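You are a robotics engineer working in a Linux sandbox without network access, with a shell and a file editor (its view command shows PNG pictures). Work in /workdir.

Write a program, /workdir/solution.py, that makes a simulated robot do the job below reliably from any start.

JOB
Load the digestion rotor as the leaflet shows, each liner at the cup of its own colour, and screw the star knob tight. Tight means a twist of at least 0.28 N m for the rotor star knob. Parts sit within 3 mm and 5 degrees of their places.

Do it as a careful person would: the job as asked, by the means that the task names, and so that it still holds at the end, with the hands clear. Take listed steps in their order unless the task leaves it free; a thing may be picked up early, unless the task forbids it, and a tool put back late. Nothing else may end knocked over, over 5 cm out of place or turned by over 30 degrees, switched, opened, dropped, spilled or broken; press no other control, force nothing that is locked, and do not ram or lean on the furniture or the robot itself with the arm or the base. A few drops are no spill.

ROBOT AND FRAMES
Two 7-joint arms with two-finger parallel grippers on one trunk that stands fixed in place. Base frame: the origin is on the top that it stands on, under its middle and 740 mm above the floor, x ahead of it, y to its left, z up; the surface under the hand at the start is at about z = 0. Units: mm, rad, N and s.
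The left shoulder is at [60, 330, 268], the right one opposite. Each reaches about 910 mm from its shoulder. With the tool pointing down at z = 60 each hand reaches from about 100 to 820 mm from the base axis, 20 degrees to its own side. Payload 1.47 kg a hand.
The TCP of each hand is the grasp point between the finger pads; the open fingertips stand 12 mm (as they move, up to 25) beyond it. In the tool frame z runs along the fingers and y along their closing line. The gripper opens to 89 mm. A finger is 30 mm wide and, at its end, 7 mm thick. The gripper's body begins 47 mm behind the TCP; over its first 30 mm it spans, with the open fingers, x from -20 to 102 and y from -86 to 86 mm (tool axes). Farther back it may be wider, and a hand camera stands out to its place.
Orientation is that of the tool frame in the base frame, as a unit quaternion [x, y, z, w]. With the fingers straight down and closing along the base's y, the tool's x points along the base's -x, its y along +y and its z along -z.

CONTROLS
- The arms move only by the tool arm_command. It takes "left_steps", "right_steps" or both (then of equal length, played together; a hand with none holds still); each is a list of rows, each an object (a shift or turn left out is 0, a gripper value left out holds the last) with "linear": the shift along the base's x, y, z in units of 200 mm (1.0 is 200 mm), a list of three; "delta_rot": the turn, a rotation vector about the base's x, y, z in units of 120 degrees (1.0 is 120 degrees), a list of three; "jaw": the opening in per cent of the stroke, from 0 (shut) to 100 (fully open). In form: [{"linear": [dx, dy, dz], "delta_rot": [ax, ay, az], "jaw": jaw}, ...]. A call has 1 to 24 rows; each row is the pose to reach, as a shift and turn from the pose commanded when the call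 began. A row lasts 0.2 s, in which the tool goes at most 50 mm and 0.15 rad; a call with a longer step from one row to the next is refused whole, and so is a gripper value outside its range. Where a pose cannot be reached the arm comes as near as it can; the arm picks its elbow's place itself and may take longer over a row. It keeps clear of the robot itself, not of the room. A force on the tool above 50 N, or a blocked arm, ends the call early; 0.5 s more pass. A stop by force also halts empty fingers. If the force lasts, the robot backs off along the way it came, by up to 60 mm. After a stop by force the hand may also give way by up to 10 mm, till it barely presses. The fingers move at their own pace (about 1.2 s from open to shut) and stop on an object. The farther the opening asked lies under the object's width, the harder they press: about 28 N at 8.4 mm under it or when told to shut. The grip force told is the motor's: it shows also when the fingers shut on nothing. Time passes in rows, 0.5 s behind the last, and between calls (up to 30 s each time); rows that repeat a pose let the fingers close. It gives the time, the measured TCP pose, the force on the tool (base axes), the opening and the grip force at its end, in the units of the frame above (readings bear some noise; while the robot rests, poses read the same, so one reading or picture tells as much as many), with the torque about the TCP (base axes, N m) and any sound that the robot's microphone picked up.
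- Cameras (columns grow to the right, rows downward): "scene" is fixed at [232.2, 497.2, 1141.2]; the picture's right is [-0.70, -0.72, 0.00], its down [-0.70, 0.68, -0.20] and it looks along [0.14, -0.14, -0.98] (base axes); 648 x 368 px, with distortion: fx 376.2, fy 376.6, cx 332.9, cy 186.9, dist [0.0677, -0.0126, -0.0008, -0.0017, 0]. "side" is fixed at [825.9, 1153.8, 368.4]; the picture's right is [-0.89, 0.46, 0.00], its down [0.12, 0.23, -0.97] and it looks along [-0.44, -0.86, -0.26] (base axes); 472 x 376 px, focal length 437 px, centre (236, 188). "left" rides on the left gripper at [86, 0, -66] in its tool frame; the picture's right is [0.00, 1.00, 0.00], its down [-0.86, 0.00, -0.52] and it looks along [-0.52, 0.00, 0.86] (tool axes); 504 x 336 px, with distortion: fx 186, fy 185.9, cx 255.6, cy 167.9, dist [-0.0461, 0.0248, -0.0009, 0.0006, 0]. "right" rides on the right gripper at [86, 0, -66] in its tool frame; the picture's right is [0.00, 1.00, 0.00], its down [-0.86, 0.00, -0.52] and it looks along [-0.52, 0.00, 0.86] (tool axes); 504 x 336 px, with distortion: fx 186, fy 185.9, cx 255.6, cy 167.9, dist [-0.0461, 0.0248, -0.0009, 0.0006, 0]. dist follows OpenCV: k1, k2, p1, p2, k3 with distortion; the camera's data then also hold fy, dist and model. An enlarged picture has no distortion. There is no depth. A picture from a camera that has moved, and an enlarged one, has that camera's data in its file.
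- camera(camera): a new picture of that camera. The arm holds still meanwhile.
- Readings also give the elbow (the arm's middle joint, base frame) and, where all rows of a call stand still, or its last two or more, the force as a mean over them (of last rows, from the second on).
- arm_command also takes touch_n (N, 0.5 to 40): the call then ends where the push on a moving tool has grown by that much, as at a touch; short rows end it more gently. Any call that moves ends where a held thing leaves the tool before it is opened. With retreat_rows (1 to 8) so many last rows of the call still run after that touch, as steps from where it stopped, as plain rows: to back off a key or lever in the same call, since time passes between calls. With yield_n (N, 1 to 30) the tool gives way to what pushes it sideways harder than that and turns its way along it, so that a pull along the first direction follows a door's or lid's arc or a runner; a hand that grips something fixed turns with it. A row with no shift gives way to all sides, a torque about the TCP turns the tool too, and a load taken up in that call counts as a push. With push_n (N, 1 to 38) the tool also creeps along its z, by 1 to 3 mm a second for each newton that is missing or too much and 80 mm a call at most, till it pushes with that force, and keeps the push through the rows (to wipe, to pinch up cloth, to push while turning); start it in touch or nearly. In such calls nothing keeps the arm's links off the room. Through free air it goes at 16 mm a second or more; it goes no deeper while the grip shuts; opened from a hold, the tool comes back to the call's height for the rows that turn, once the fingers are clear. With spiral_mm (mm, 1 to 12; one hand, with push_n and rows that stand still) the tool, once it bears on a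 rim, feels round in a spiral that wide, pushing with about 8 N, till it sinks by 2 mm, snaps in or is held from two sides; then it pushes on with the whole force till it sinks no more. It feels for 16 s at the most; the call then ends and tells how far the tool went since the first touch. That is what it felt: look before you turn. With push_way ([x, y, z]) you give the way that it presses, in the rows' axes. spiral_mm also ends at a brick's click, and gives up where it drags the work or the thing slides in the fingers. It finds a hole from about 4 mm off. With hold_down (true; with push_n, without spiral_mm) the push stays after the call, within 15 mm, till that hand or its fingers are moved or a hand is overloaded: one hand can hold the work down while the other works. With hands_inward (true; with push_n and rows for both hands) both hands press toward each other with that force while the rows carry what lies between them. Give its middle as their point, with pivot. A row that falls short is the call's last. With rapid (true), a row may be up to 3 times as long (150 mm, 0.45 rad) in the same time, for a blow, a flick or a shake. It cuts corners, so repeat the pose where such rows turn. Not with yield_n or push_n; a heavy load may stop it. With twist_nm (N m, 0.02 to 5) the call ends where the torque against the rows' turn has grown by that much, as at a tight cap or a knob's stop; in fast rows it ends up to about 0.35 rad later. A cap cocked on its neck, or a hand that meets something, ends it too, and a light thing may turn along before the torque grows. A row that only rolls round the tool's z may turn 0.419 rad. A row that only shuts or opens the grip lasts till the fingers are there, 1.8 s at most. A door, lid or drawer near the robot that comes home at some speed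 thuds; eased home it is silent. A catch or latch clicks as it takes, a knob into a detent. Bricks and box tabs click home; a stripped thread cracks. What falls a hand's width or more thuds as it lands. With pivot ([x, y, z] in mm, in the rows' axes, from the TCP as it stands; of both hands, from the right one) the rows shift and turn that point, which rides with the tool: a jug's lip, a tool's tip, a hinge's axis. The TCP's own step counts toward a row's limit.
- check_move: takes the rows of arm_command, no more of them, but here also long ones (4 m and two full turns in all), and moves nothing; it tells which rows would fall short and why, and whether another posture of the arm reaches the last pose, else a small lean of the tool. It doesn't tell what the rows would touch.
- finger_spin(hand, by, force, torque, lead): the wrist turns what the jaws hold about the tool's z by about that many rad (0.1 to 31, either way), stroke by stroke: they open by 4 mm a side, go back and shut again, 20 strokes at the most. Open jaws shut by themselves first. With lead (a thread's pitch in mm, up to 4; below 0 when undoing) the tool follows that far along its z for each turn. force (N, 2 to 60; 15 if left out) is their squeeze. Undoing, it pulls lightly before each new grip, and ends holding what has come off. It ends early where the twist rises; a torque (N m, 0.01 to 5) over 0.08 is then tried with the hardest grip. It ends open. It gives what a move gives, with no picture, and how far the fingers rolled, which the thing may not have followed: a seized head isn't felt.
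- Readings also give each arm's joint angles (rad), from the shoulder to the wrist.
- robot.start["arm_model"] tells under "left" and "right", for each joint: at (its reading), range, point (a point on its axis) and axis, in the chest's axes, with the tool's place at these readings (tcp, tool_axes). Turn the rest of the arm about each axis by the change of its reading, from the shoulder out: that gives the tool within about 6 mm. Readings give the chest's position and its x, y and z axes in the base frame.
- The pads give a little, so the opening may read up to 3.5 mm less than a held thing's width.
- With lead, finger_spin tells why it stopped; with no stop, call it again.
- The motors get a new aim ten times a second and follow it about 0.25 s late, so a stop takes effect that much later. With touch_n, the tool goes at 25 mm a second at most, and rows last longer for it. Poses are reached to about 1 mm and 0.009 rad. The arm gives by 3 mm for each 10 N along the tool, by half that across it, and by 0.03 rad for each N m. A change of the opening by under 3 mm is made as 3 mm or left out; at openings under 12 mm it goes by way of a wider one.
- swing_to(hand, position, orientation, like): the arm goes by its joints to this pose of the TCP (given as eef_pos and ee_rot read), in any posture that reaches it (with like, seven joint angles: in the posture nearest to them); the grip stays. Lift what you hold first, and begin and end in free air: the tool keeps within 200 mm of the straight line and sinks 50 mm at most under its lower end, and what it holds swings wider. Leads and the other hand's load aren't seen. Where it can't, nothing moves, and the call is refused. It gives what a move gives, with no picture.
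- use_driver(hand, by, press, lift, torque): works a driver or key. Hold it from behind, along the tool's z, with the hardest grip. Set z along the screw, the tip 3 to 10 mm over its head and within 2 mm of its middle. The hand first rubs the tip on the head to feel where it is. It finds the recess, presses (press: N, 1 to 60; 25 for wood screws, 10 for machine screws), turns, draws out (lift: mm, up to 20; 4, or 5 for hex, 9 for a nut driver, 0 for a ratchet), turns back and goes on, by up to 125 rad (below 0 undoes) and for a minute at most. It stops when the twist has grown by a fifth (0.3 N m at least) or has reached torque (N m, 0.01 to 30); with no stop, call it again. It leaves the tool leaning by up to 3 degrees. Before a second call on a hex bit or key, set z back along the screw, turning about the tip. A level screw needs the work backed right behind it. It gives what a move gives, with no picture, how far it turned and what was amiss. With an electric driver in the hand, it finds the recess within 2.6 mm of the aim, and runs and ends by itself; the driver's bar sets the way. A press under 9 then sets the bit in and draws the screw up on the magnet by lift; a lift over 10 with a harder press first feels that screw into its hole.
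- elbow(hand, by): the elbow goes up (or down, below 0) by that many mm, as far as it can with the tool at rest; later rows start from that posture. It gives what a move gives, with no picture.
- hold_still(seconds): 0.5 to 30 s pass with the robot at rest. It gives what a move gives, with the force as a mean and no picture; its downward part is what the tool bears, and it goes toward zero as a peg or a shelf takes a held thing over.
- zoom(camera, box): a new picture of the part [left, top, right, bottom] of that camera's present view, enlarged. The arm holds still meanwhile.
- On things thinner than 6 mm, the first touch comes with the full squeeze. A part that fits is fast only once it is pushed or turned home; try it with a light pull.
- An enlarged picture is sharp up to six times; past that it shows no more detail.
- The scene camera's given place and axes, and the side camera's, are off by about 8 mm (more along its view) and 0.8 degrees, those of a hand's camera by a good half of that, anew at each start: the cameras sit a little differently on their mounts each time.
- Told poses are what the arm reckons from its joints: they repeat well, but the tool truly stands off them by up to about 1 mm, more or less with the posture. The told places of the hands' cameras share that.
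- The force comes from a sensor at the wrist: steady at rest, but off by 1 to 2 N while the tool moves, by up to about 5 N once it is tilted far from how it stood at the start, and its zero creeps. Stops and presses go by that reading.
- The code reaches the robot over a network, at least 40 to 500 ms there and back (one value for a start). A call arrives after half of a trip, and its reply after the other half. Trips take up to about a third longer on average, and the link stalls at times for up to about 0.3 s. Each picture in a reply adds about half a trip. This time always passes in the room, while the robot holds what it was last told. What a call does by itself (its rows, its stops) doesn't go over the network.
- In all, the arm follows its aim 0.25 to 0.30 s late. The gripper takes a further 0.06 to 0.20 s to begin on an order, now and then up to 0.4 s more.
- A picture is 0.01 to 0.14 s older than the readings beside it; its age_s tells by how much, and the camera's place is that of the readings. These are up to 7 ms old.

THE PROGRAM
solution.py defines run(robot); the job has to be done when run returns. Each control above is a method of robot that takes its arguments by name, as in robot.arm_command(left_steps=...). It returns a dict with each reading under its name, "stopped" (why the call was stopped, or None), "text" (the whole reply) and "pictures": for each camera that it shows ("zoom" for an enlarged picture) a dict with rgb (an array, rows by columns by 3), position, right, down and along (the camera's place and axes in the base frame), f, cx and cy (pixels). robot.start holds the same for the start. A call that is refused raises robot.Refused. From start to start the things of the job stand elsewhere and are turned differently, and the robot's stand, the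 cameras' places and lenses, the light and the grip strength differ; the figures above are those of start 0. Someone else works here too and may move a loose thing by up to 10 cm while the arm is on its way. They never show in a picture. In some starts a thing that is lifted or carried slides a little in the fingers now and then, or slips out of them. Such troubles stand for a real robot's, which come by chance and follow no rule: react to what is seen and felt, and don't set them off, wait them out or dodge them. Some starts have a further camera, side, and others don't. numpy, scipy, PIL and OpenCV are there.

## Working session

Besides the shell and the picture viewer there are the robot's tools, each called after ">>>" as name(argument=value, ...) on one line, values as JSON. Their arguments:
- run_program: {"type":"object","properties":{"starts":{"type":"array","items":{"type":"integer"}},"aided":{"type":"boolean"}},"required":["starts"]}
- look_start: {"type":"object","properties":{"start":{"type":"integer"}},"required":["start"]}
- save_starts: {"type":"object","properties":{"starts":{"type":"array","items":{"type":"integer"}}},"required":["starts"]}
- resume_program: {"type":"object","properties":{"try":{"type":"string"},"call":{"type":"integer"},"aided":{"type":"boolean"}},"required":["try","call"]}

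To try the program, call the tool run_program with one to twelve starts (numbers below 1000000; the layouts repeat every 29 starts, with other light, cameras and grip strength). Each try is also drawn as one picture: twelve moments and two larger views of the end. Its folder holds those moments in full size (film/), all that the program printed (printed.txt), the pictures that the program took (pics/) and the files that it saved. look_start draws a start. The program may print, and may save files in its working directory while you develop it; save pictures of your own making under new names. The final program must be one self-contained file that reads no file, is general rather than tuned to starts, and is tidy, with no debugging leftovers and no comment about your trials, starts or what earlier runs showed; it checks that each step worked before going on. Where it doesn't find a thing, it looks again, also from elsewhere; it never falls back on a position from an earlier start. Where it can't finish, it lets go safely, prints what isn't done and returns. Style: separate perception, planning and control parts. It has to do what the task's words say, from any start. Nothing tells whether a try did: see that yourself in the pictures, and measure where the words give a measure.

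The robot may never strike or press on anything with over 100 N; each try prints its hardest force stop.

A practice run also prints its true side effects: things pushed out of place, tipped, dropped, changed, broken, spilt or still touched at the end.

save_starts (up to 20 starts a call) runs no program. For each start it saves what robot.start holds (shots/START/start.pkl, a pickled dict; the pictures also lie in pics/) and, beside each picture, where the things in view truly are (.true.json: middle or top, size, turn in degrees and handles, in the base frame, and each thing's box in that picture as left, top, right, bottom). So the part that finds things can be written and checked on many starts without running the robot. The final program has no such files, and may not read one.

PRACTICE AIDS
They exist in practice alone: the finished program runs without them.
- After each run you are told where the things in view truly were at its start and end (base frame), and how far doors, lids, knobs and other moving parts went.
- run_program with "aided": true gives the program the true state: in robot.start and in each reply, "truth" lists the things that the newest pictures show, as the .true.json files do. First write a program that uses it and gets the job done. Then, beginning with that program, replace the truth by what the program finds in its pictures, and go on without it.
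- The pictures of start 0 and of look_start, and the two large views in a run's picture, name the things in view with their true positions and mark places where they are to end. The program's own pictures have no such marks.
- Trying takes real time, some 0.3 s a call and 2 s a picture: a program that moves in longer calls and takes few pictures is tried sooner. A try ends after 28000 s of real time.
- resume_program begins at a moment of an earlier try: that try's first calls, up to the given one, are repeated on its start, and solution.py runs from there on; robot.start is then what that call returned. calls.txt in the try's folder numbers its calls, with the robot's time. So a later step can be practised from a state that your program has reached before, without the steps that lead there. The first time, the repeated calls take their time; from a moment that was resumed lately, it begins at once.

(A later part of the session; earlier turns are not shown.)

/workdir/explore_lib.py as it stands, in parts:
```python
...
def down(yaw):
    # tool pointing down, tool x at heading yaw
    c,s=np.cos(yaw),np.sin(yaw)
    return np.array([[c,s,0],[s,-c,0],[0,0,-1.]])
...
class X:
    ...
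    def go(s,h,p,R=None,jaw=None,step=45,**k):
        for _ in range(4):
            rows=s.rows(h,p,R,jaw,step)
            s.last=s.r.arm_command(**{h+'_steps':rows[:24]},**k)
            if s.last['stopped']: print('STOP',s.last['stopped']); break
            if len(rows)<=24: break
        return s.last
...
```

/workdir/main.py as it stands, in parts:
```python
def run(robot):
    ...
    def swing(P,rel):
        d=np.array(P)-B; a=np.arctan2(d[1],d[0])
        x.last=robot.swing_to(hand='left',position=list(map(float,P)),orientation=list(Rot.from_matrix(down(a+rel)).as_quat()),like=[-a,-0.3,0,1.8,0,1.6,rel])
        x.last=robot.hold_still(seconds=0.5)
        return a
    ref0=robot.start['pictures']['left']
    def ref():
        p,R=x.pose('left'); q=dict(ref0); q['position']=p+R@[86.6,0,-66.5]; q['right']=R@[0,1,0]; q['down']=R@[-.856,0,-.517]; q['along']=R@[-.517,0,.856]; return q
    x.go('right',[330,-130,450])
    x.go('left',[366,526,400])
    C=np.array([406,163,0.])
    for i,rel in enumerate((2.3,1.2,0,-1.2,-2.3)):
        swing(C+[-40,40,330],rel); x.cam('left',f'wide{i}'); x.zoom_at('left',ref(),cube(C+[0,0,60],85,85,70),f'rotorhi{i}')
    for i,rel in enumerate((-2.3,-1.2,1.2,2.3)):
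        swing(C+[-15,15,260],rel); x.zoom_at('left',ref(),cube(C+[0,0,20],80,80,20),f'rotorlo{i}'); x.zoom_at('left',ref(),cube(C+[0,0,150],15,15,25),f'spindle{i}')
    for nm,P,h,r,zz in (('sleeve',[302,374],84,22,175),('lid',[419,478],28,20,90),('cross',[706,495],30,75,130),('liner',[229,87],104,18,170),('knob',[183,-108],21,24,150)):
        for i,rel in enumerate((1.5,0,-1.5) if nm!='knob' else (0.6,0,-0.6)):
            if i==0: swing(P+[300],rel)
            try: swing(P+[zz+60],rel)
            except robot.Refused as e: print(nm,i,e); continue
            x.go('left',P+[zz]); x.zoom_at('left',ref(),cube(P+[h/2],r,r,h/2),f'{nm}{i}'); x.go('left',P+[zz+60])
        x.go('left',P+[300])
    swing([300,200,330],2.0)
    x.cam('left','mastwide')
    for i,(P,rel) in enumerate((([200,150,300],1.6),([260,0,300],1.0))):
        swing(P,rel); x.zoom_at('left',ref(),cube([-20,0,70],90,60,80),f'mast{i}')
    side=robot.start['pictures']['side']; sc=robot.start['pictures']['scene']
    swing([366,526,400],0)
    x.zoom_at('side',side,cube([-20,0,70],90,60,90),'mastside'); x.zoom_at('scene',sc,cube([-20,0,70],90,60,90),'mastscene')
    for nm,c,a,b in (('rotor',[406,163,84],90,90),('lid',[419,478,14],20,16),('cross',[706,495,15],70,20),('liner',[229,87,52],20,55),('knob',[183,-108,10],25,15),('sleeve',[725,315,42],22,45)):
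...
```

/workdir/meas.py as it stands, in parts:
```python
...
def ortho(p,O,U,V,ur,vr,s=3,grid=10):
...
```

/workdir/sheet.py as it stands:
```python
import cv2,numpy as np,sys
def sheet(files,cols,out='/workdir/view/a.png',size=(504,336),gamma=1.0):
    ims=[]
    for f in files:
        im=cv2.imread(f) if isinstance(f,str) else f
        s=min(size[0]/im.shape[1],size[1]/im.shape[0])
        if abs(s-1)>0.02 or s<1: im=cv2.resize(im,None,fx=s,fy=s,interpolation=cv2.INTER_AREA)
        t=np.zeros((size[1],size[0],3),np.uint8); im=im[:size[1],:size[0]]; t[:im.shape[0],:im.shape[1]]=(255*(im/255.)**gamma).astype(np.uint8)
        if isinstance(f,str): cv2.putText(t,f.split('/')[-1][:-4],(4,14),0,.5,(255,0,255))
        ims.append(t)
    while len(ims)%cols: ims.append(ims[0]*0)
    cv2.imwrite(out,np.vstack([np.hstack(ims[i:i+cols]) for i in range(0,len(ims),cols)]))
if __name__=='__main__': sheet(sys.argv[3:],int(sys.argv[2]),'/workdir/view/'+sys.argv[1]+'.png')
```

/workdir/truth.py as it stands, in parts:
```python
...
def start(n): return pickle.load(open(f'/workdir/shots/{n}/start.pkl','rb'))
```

View /workdir/view/a.png

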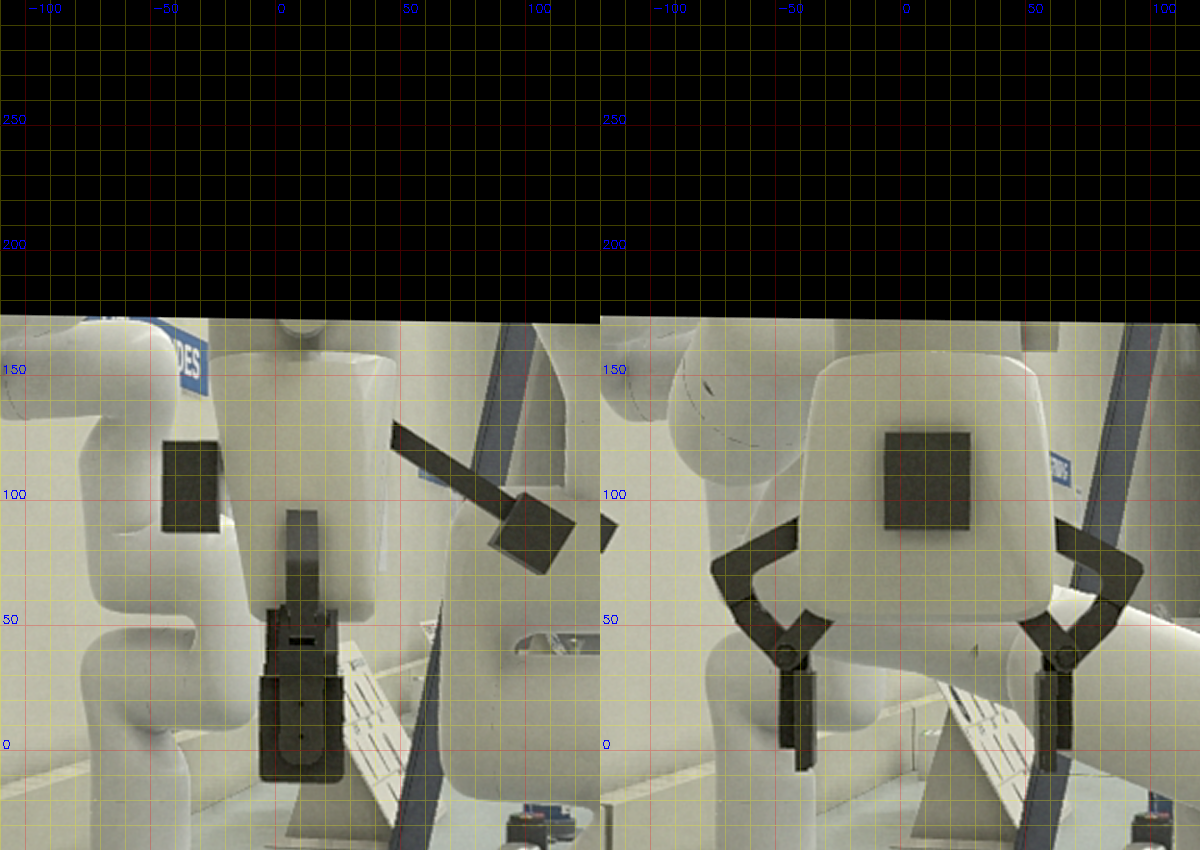

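```bash
cd /workdir; python3 - <<'E'
s=open('main.py').read()
a=s.index("    C=np.array([406"); b=s.index("    for nm,P,h,r,zz in")
s=s[:a]+s[b:]
s=s.replace("(('sleeve',[302,374],84,22,175),('lid',[419,478],28,20,90),('cross'","(('cross'").replace("swing(P+[300],rel)","swing(P+[230 if nm=='cross' else 300],rel)").replace("x.go('left',P+[300])","x.go('left',P+[230 if nm=='cross' else 300])")
s=s.replace("x.go('right',[330,-130,450])","x.go('right',[330,-130,450]); x.last=robot.swing_to(hand='right',position=[150,-480,550],orientation=list(Rot.from_matrix(down(2.0)).as_quat()),like=[-1,-0.3,0,1.5,0,1.6,-2.5]) if False else x.go('right',[200,-330,560])")
open('main.py','w').write(s)
E
cat explore_lib.py main.py > solution.py
```

```text
(no output)
```

>>> run_program(starts=[0])

```text
start 0: the program ran to its end; ended at 100 s after 76 calls; force stops 0; side effects: none; picture: runs/007_start0/film.png
truly, at the start (base frame, mm): digestion rotor middle [406.0, 163.0, 84.0], turned 47.0 degrees; pressure sleeve middle [552.0, 249.0, 42.0], turned -98.0 degrees; red banded liner middle [303.0, 27.0, 52.0], turned 50.0 degrees; liner lid middle [488.0, 283.0, 14.0], turned -3.0 degrees; pressure sleeve middle [302.0, 374.0, 42.0], turned -142.0 degrees; yellow banded liner middle [229.0, 87.0, 52.0], turned -11.0 degrees; liner lid middle [419.0, 478.0, 14.0], turned 6.0 degrees; pressure sleeve middle [450.0, 351.0, 42.0], turned -161.0 degrees; green banded liner middle [277.0, -40.0, 52.0], turned -52.0 degrees; liner lid middle [206.0, 327.0, 14.0], turned 115.0 degrees; pressure sleeve middle [725.0, 315.0, 42.0], turned -88.0 degrees; blue banded liner middle [143.0, 120.0, 52.0], turned 31.0 degrees; liner lid middle [280.0, 224.0, 14.0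], turned 34.0 degrees; rotor clamping cross middle [706.0, 495.0, 15.0], turned 27.0 degrees; rotor star knob middle [183.0, -108.0, 11.0], turned 150.0 degrees; leaflet middle [552.0, -7.0, 133.0], turned -137.0 degrees
truly, at the end (base frame, mm): digestion rotor middle [406.0, 163.0, 84.0], turned 47.0 degrees; pressure sleeve middle [552.0, 249.0, 42.0], turned -98.0 degrees; red banded liner middle [303.0, 27.0, 52.0], turned 50.0 degrees; liner lid middle [488.0, 283.0, 14.0], turned -3.0 degrees; pressure sleeve middle [302.0, 374.0, 42.0], turned -142.0 degrees; yellow banded liner middle [229.0, 87.0, 52.0], turned -11.0 degrees; liner lid middle [419.0, 478.0, 14.0], turned 6.0 degrees; pressure sleeve middle [450.0, 351.0, 42.0], turned -161.0 degrees; green banded liner middle [277.0, -40.0, 52.0], turned -52.0 degrees; liner lid middle [206.0, 327.0, 14.0], turned 115.0 degrees; pressure sleeve middle [725.0, 315.0, 42.0], turned -88.0 degrees; blue banded liner middle [143.0, 120.0, 52.0], turned 31.0 degrees; liner lid middle [280.0, 224.0, 14.0], turned 34.0 degrees; rotor clamping cross middle [706.0, 495.0, 15.0], turned 27.0 degrees; rotor star knob middle [183.0, -108.0, 11.0], turned 150.0 degrees
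```

```bash
cd /workdir/runs; cat 007_start0/printed.txt; A=006_start0; B=007_start0; python3 ../sheet.py a 3 $A/wide0.png $A/wide2.png $A/rotorhi1.png $A/rotorlo0.png $A/spindle1.png $A/sleeve1.png $A/lid1.png $B/cross1.png $B/liner1.png $B/knob1.png 004_start0/self45.png $B/mastwide.png;  python3 ../sheet.py b 3 $B/mast0.png $B/mast1.png $B/mastside.png $B/mastscene.png $B/side_rotor.png $B/side_lid.png $B/side_cross.png $B/side_liner.png $B/side_knob.png
```

```text
(no output)
```

View /workdir/view/a.png

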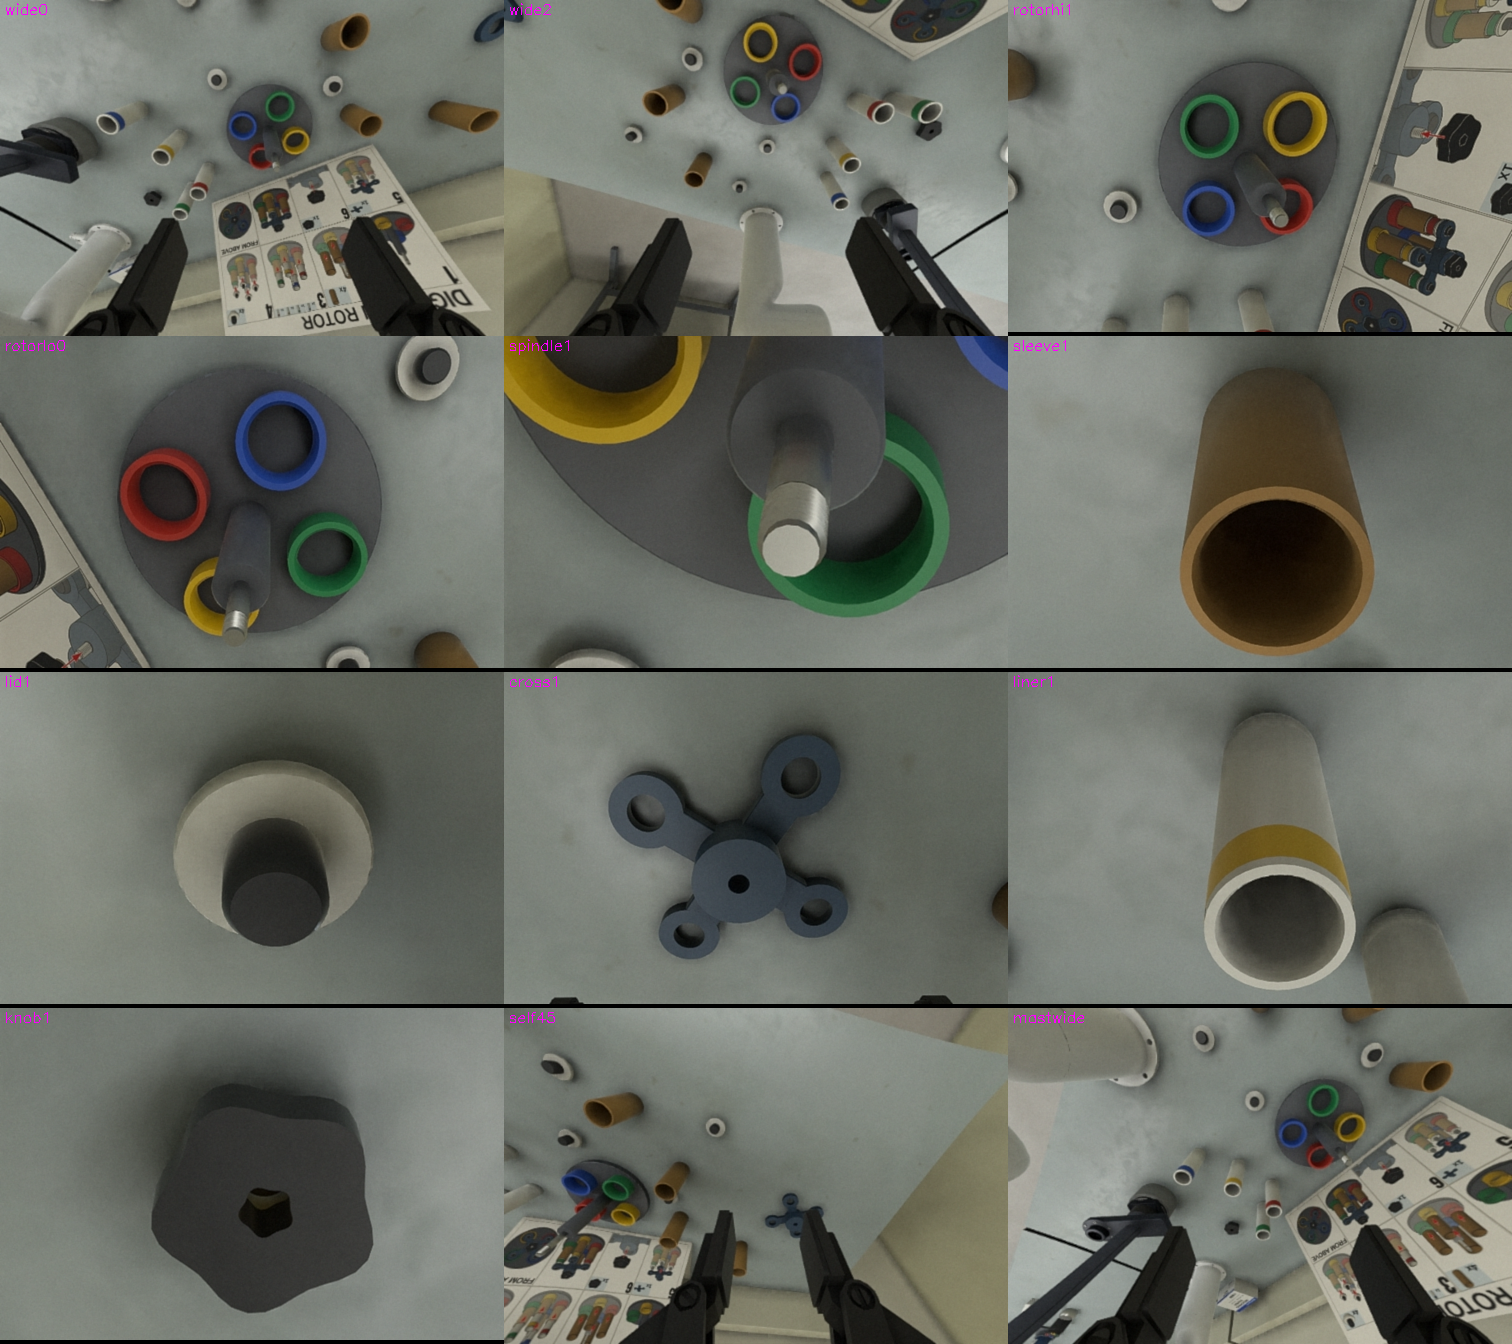

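View /workdir/view/b.png

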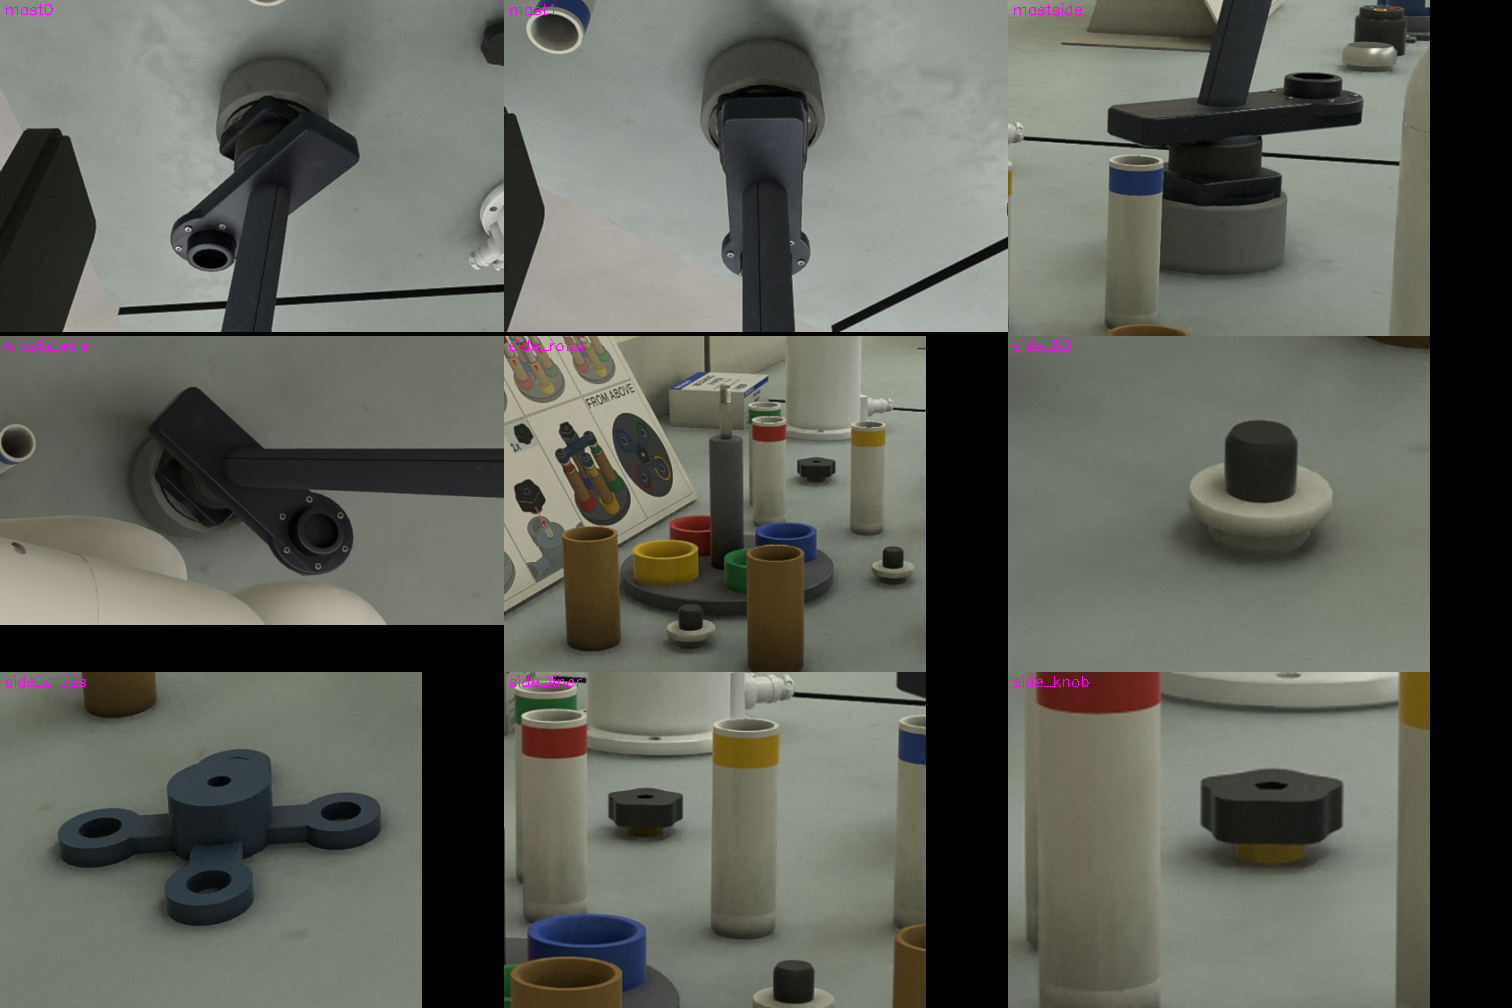

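```bash
cd /workdir; cat > fitdev.py <<'E'
import pickle,cv2,numpy as np
from scipy.spatial.transform import Rotation as Rot
from scipy.optimize import least_squares
np.set_printoptions(precision=3,suppress=True,linewidth=160)
class V:
    def __init__(s,path):
        p=pickle.load(open(path+'.pkl','rb'))[0]; s.p=p; s.name=path
        s.img=cv2.GaussianBlur(p['rgb'].astype(np.float32),(0,0),0.8)
        s.A=np.array([p['right'],p['down'],p['along']]).T; u,_,v=np.linalg.svd(s.A); s.A=u@v
    def cam(s,d): return s.p['position']+s.A@d[3:6], s.A@Rot.from_rotvec(d[:3]*1e-3).as_matrix()
    def proj(s,X,d):
        c,A=s.cam(d); Y=(X-c)@A
        return Y[:,:2]/Y[:,2:]*s.p['f']*(1+d[6]*1e-3)+[s.p['cx']-.5,s.p['cy']-.5]
def circ(c,r,z,n=60,a0=0,span=2*np.pi):
    a=a0+(np.arange(n)+.5)/n*span-span/2
    return np.c_[c[0]+r*np.cos(a),c[1]+r*np.sin(a),np.full(n,z)],np.c_[-np.sin(a),np.cos(a),0*a]
def cat(L): return np.vstack([l[0] for l in L]),np.vstack([l[1] for l in L])
def fit(views,model,x0,d0,free_cam,widths=(3,1.5,1,.7,.5),prior=None):
    x=np.array(x0,float); d=np.array(d0,float); nx=len(x)
    for w in widths:
        obs=[]
        for v in views:
            c=v.cam(d)[0]; P,T=model(x,c); uv=v.proj(P,d); t=v.proj(P+T*.1,d)-uv
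            t/=np.linalg.norm(t,axis=1)[:,None]; n=np.c_[-t[:,1],t[:,0]]
            sc=v.p['f']/np.median((P-c)@v.A[:,2]); W=max(2,int(w*sc)); k=np.arange(-W-1,W+1.01,.5)
            S=(uv[:,None]+k[None,:,None]*n[:,None]).astype(np.float32)
            pr=cv2.remap(v.img,S[...,0],S[...,1],cv2.INTER_LINEAR,borderValue=(np.nan,)*3)
            g=np.linalg.norm(pr[:,2:]-pr[:,:-2],axis=2); ok=np.isfinite(g).all(1); g=np.nan_to_num(g)
            j=g[:,1:-1].argmax(1)+1; i=np.arange(len(j)); a,b,cc=g[i,j-1],g[i,j],g[i,j+1]
            ok&=(b>=a)&(b>=cc)&(b>3); off=k[j+1]+.5*.5*(a-cc)/np.minimum(a-2*b+cc,-1e-6)
            obs.append((uv+off[:,None]*n,n,ok,sc,c))
        def res(y):
            dd=y[nx:] if free_cam else d
            r=[(((v.proj(model(y[:nx],o[4])[0],dd)-o[0])*o[1]).sum(1)/o[3])[o[2]] for v,o in zip(views,obs)]
            if free_cam: r.append(dd/[8,8,8,4,4,4,free_cam]*.1)
            r.append((y[:nx]-x0)*0.003)
            return np.concatenate(r)
        s=least_squares(res,np.r_[x,d] if free_cam else x,loss='cauchy',f_scale=max(.15,w/4),max_nfev=25)
        x=s.x[:nx]; d=s.x[nx:] if free_cam else d
    print('median resid',np.median(abs(s.fun)).round(3),'n',len(s.fun))
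    return x,d
def draw(views,model,x,d):
    out=[]
    for v in views:
        im=np.ascontiguousarray(v.p['rgb'][...,::-1])
        for u in v.proj(model(x,v.cam(d)[0])[0],d): cv2.circle(im,(int(u[0]*8),int(u[1]*8)),6,(255,0,255),-1,cv2.LINE_AA,3)
        out.append(im)
    return out
def coarse(v,model,x,d,rng=8):
    best=None; gx=cv2.Sobel(v.img,-1,1,0); gy=cv2.Sobel(v.img,-1,0,1)
    c=v.cam(d)[0]; P,T=model(x,c); uv=v.proj(P,d); t=v.proj(P+T*.1,d)-uv; t/=np.linalg.norm(t,axis=1)[:,None]
    for dx in np.arange(-rng,rng,.5):
        for dy in np.arange(-rng,rng,.5):
            u=v.proj(P+[dx,dy,0],d).round().astype(int); u=np.clip(u,0,np.array(v.img.shape[1::-1])-1)
            s=np.sqrt(np.linalg.norm(gx[u[:,1],u[:,0]]*-t[:,1:]+gy[u[:,1],u[:,0]]*t[:,:1],axis=1)).mean()
            if best is None or s>best[0]: best=(s,dx,dy)
    return best
E
cat > m1.py <<'E'
from fitdev import *
from sheet import sheet
vs=[V(f'runs/006_start0/rotorhi{i}') for i in range(5)]+[V(f'runs/006_start0/rotorlo{i}') for i in range(4)]
def rotor(x,c):
    cx,cy,yaw,R,ro,ri,zc,rp,zp=x
    L=[circ((cx,cy),rp,zp,80)]
    for k in range(4):
        a=np.radians(yaw+90*k); p=(cx+R*np.cos(a),cy+R*np.sin(a)); L+=[circ(p,ro,zc,40),circ(p,ri,zc,40)]
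    return cat(L)
x=np.array([406,163,47+45,56,26,21,32,90,12.]); d=np.zeros(7)
for yaw in (47,92):
    x[2]=yaw; print(yaw,[np.round(coarse(v,rotor,x,d),1) for v in vs[5:]])
sheet(draw(vs,rotor,x,d),3)
E
python3 m1.py
```

```text
47 [array([4.8, 6. , 6.5]), array([ 4.8, -5. ,  5.5]), array([ 5.2,  1.5, -0.5]), array([ 4.9,  7. , -4. ])]
92 [array([7.5, 4. , 3.5]), array([ 7.4, -4. ,  2. ]), array([ 8.2,  2.5, -4.5]), array([ 7.5,  6.5, -1. ])]
```

View /workdir/view/a.png

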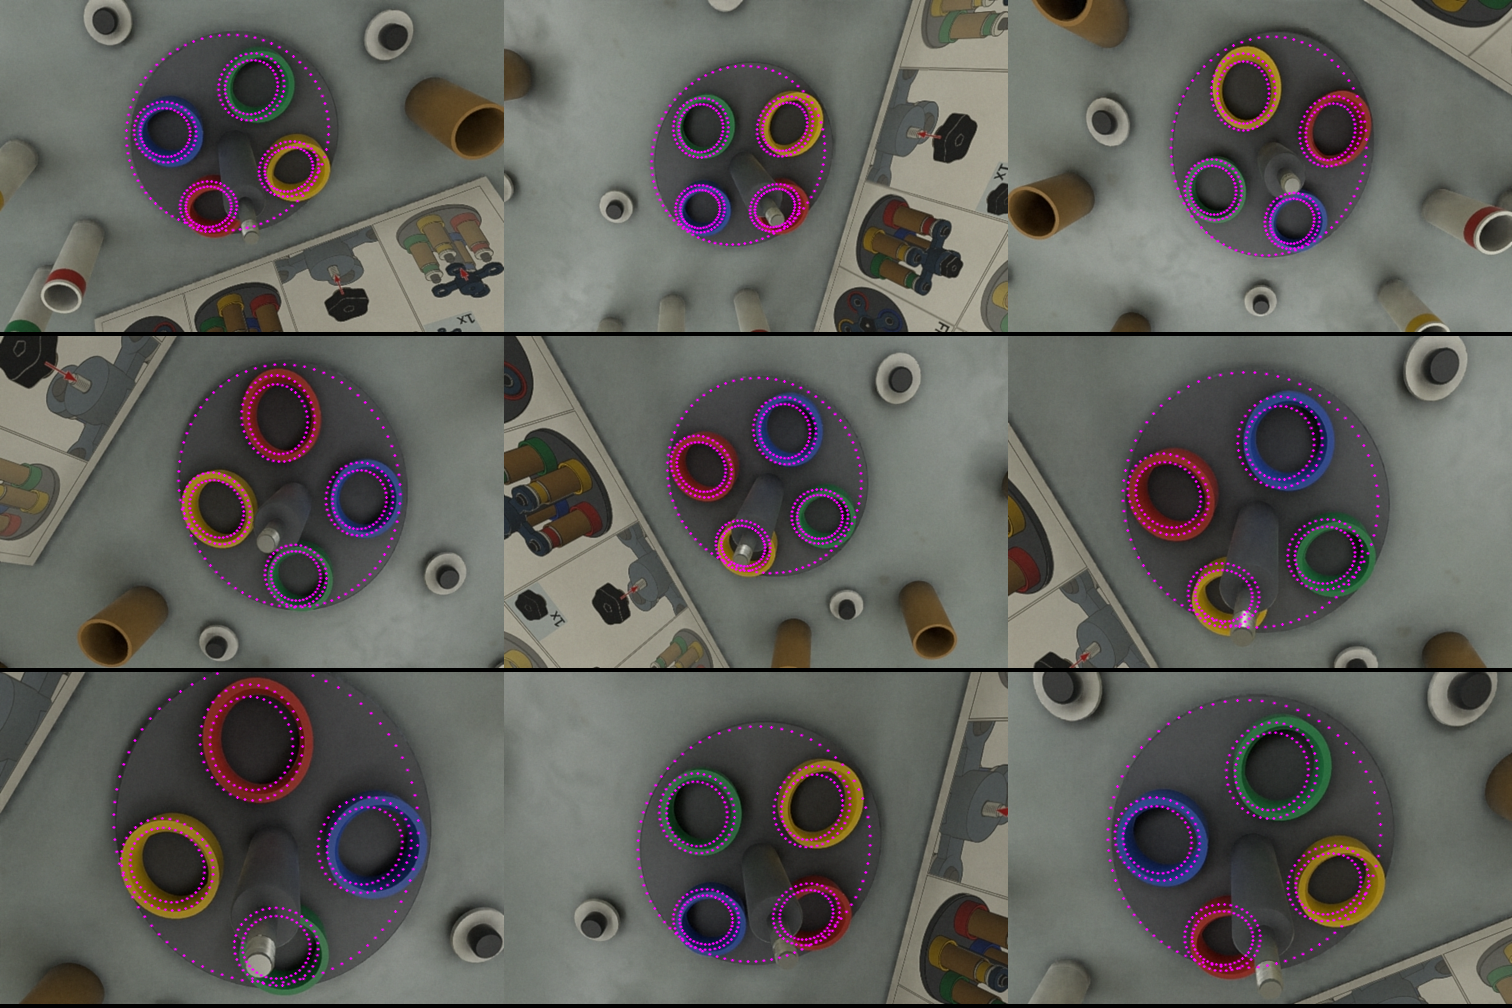

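```bash
cd /workdir; cat > m2.py <<'E'
from fitdev import *
from sheet import sheet
A='runs/006_start0/'; B='runs/007_start0/'
vs=[V(A+f'rotorhi{i}') for i in range(5)]+[V(A+f'rotorlo{i}') for i in range(4)]
def head(p,c): return np.arctan2(c[1]-p[1],c[0]-p[0])
def rotor(x,c):
    cx,cy,yaw,R,ro,ri,zc,rp,zp=x[:9]
    L=[circ((cx,cy),rp,zp,80)]
    for k in range(4):
        a=np.radians(yaw+90*k); p=(cx+R*np.cos(a),cy+R*np.sin(a)); h=head(p,c); L+=[circ(p,ro,zc,30,h+np.pi,3.5),circ(p,ri,zc,30,h,3.5)]
    if len(x)>9: L+=[circ((cx,cy),x[9],x[10],40),circ((cx,cy),x[11],x[12],40,head((cx,cy),c),4)]
    return cat(L)
x=np.array([406,163,92,58,26,21,32,90,12.]); d=np.zeros(7); d[3]=-4
x,d=fit(vs,rotor,x,d,5,widths=(4,3,2,1.5,1,.7,.7)); print(x,d)
sp=[V(A+f'spindle{i}') for i in range(4)]
x=np.r_[x,3.3,167,12,130]
x,d=fit(vs+sp,rotor,x,d,5,widths=(2,1.5,1,.7,.5,.5)); print(x,d)
ims=draw(vs[5:7]+sp[:2],rotor,x,d)
def tube(x,c):
    p=x[:2]; h=head(p,c); return cat([circ(p,x[2],x[4],60),circ(p,x[3],x[4],60)])
def go(vv,model,x0,name):
    x0=np.array(x0,float); x,_=fit(vv,model,x0,d,0,widths=(1.5,1,.7,.5,.4,.4)); print(name,x); ims.extend(draw(vv[1:2],model,x,d)); return x
go([V(A+f'sleeve{i}') for i in range(3)],tube,[302,374,20,17,84],'sleeve')
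go([V(B+f'liner{i}') for i in range(3)],tube,[229,87,16,13.5,104],'liner')
def lid(x,c):
    p=x[:2]; h=head(p,c); return cat([circ(p,x[2],x[3],60,h,4.6),circ(p,x[4],x[5],40),circ(p,x[6],x[7],30,h,2.4)])
go([V(A+f'lid{i}') for i in range(3)],lid,[419,478,18,13,7.5,28,9,13],'lid')
def cross(x,c):
    p=x[:2]; L=[circ(p,x[3],x[4],60),circ(p,x[5],x[4],30)]
    for k in range(4):
        a=np.radians(x[2]+90*k); q=p+x[6]*np.array([np.cos(a),np.sin(a)]); L+=[circ(q,x[7],x[9],30,a,4.5),circ(q,x[8],x[9],30)]
    return cat(L)
cv=[V(B+f'cross{i}') for i in range(3)]
go(cv,cross,[706,495,72,21,30,5,58,18,9.5,9],'cross')
def knob(x,c):
    a=np.linspace(0,2*np.pi,100,endpoint=False); L=[]
    for r0,r1 in ((x[4],x[5]),(x[6],x[7])):
        f=lambda a:np.c_[x[0]+(r0+r1*np.cos(5*(a-np.radians(x[2]))))*np.cos(a),x[1]+(r0+r1*np.cos(5*(a-np.radians(x[2]))))*np.sin(a),0*a+x[3]]
        L.append((f(a),(f(a+.01)-f(a))*5))
    return cat(L)
kv=[V(B+f'knob{i}') for i in range(3)]
yaw=max(range(0,72,6),key=lambda y:coarse(kv[1],knob,np.array([183,-108,y,21,21,1.5,5,.4]),d,2)[0])
go(kv,knob,[183,-108,yaw,21,21,1.5,5,.4],'knob')
sheet(ims,3); np.save('d0.npy',d)
E
python3 m2.py
```

```text
median resid 0.164 n 2632
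[406.116 163.861  92.365  56.24   26.596  22.355  23.318  90.556  -0.335] [ 0.008  2.391  2.945 -5.627 -9.967 22.113 -5.088]
median resid 0.162 n 3353
[406.149 163.854  92.379  56.25   26.639  22.392  18.169  90.624  -5.525   3.297 163.272  12.321 123.112] [  0.405   2.632   2.64   -5.682 -12.351  26.224  -4.977]
median resid 0.164 n 80
sleeve [302.099 374.547  18.661  16.808  73.841]
median resid 0.11 n 53
liner [228.108  86.288  14.9    13.583 102.444]
median resid 0.055 n 139
lid [417.973 478.925  16.235   9.23    4.236  25.955   7.479  11.093]
median resid 0.456 n 274
cross [705.269 495.685  72.594  21.371  25.332   2.089  58.23   17.69    9.501   7.962]
median resid 0.077 n 65
knob [ 183.069 -107.773   67.85    19.225   20.891    1.781    4.244   -1.183]
```

View /workdir/view/a.png

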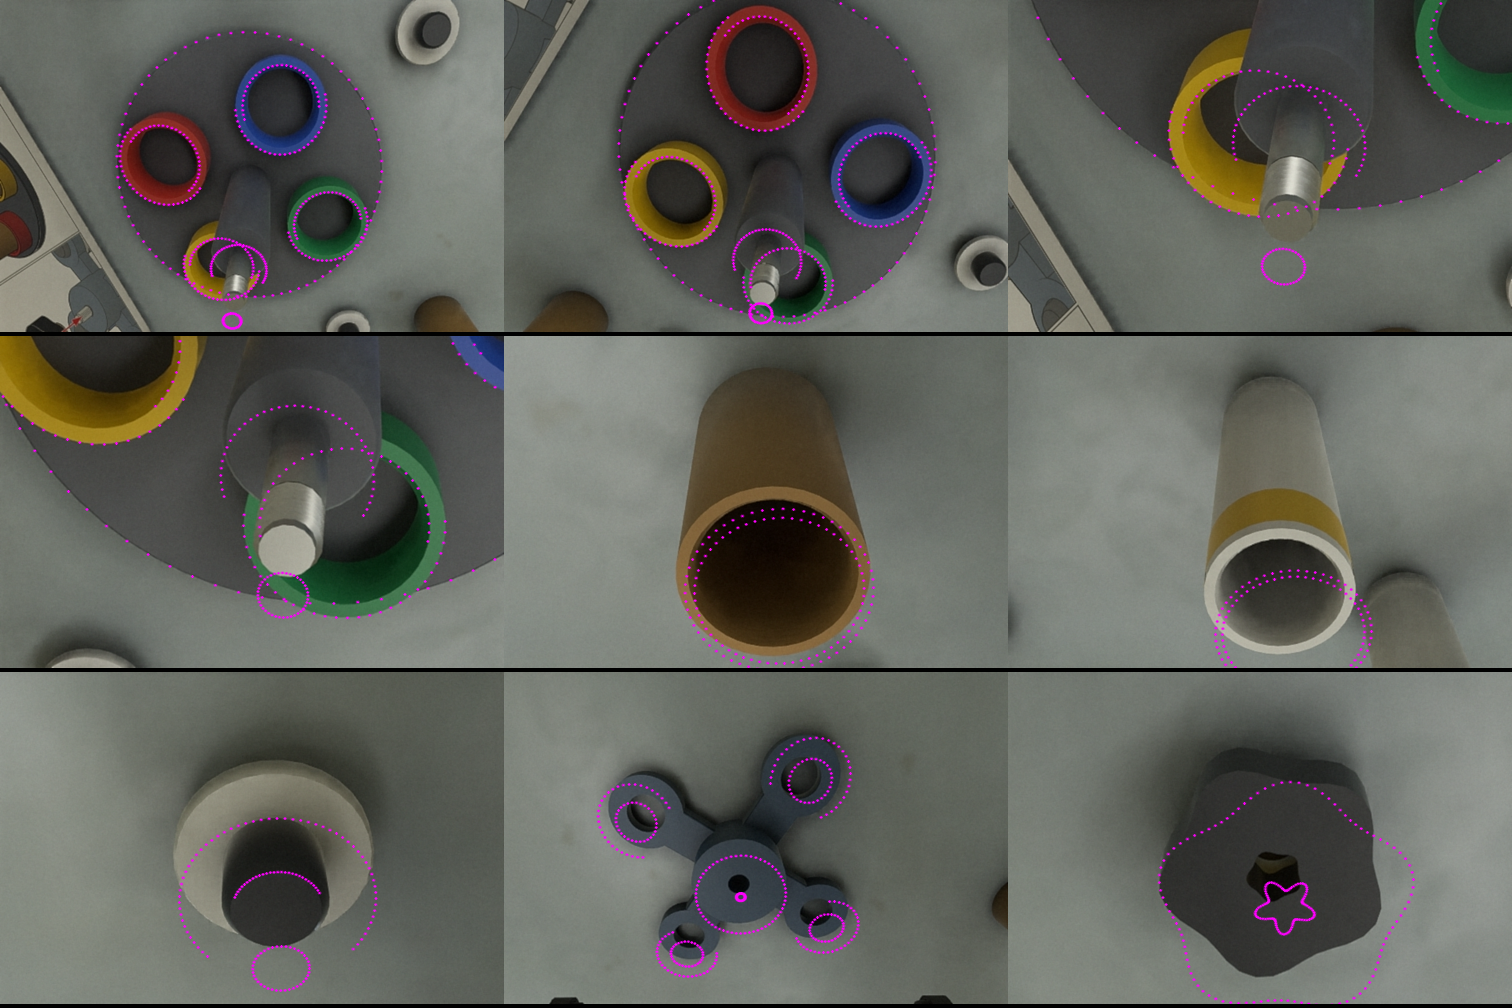

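```bash
cd /workdir; python3 - <<'E'
s=open('fitdev.py').read()
s=s.replace("r.append((y[:nx]-x0)*0.003)","r.append((y[:nx]-x0)*0.003)\n            if prior: r.append(np.repeat((y[prior[0]]-prior[1])*.3,300))")
open('fitdev.py','w').write(s)
s=open('m2.py').read()
s=s.replace("widths=(4,3,2,1.5,1,.7,.7))","widths=(4,3,2,1.5,1,.7,.7),prior=(8,12))").replace("widths=(2,1.5,1,.7,.5,.5))","widths=(2,1.5,1,.7,.5,.5),prior=(10,167))")
open('m2.py','w').write(s)
E
python3 m2.py
```

```text
median resid 0.136 n 2934
[406.097 163.854  92.345  56.231  26.587  22.354  35.62   90.533  12.   ] [-0.368  2.156  3.15  -5.567 -3.766 11.58  -5.016]
median resid 0.144 n 3938
[406.133 163.801  92.339  56.314  26.661  22.412  34.975  90.716  11.237   4.034 167.     12.696 136.469] [ 0.323  1.228  2.814 -5.239 -3.64  10.858 -2.649]
median resid 0.076 n 354
sleeve [302.071 375.19   20.06   17.549  83.579]
median resid 0.066 n 364
liner [228.85   88.077  16.055  13.687 103.923]
median resid 0.043 n 366
lid [417.691 478.88   17.589  12.892   7.537  27.831   8.195  11.346]
median resid 0.077 n 980
cross [705.845 496.393  71.902  24.016  30.359   5.379  56.038  19.03    9.695  10.31 ]
median resid 0.057 n 569
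knob [ 184.193 -106.535   24.517   21.344   20.223    1.675    4.879    0.394]
```

View /workdir/view/a.png

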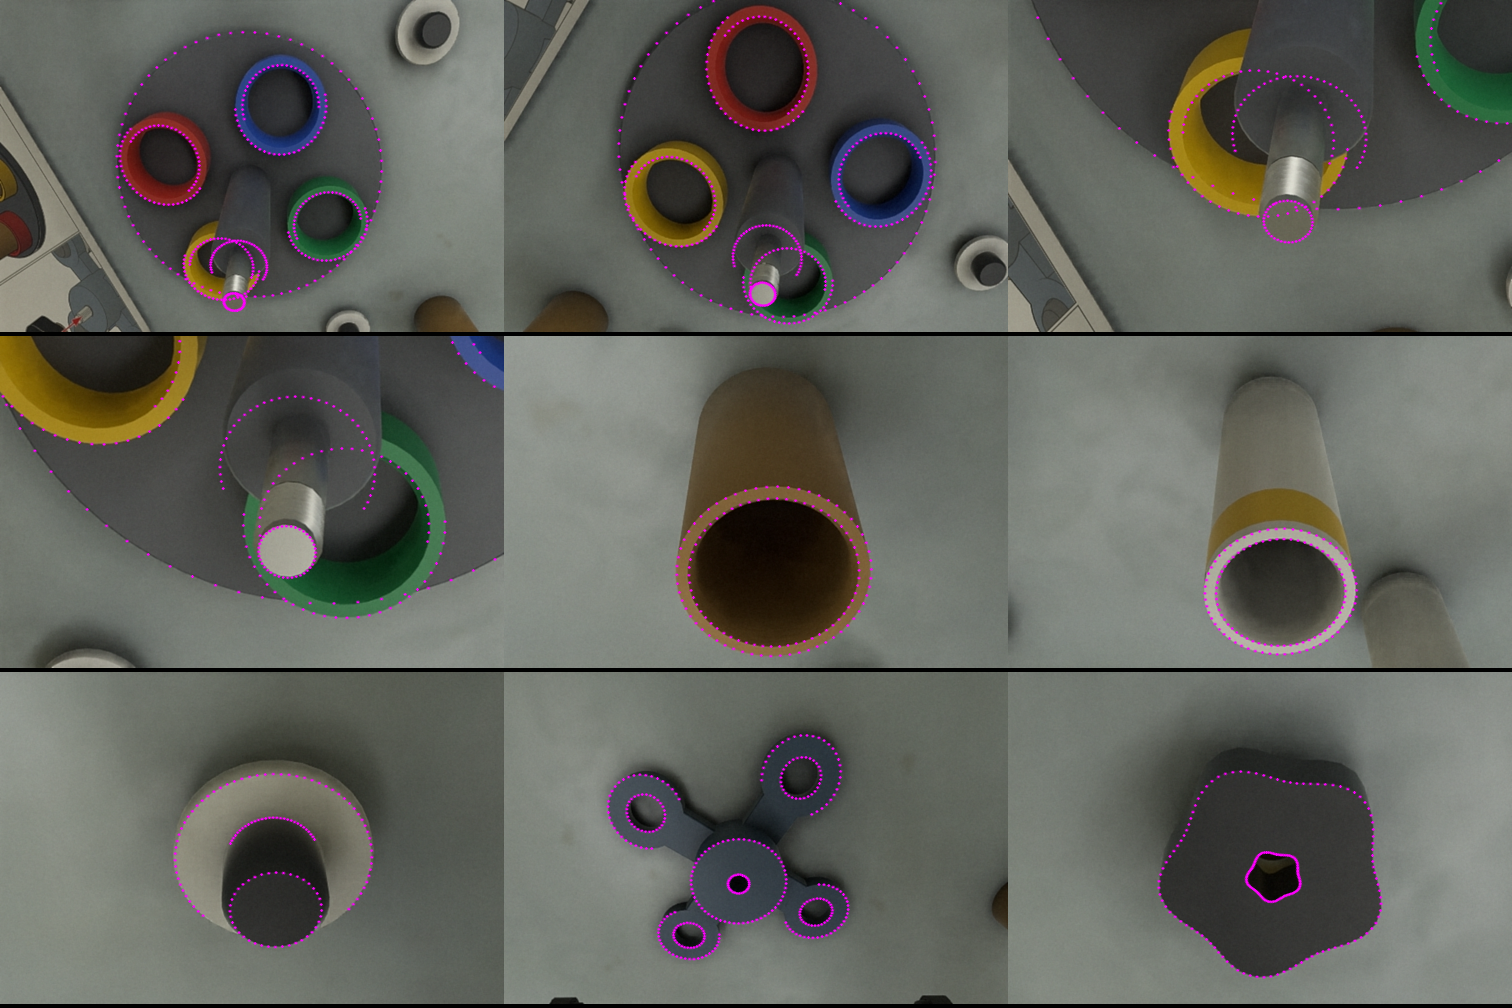

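```bash
cd /workdir
cat > m3.py <<'E'
from fitdev import *
from meas import ortho
import json
d=np.load('d0.npy')
def cal(path):
    v=V(path); c,A=v.cam(d); p=dict(v.p); p.update(position=c,right=A[:,0],down=A[:,1],along=A[:,2]); return p
p=cal('runs/006_start0/wide0'); q=cal('runs/007_start0/mastwide')
a=np.radians(-137); U=np.array([np.cos(a),np.sin(a),0]); N=np.array([-U[1],U[0],0]); O=np.array([552,-7,0])-96.5*N
sc=pickle.load(open('shots/0/start.pkl','rb'))['pictures']['scene']; sc=dict(sc)
j=json.load(open('runs/003_start0/pics/002_zoom.json')); j={k:np.array(v) if isinstance(v,list) else v for k,v in j.items()}; j['rgb']=cv2.imread('runs/003_start0/pics/002_zoom.png')[...,::-1]
rows=[]
for t in (30,35):
    W=N*np.sin(np.radians(t))+[0,0,np.cos(np.radians(t))]
    rows.append(np.hstack([ortho(x,O,U,W,(-230,230),(-20,340),1.3) for x in (p,j)]))
cv2.imwrite('view/a.png',np.vstack(rows))
ims=[ortho(x,O+[0,0,z],U,N,(-500,500),(-60,330),1.2) for x,z in ((p,0),(q,0))]
cv2.imwrite('view/b.png',np.vstack(ims))
E
python3 m3.py
```

```text
(no output)
```

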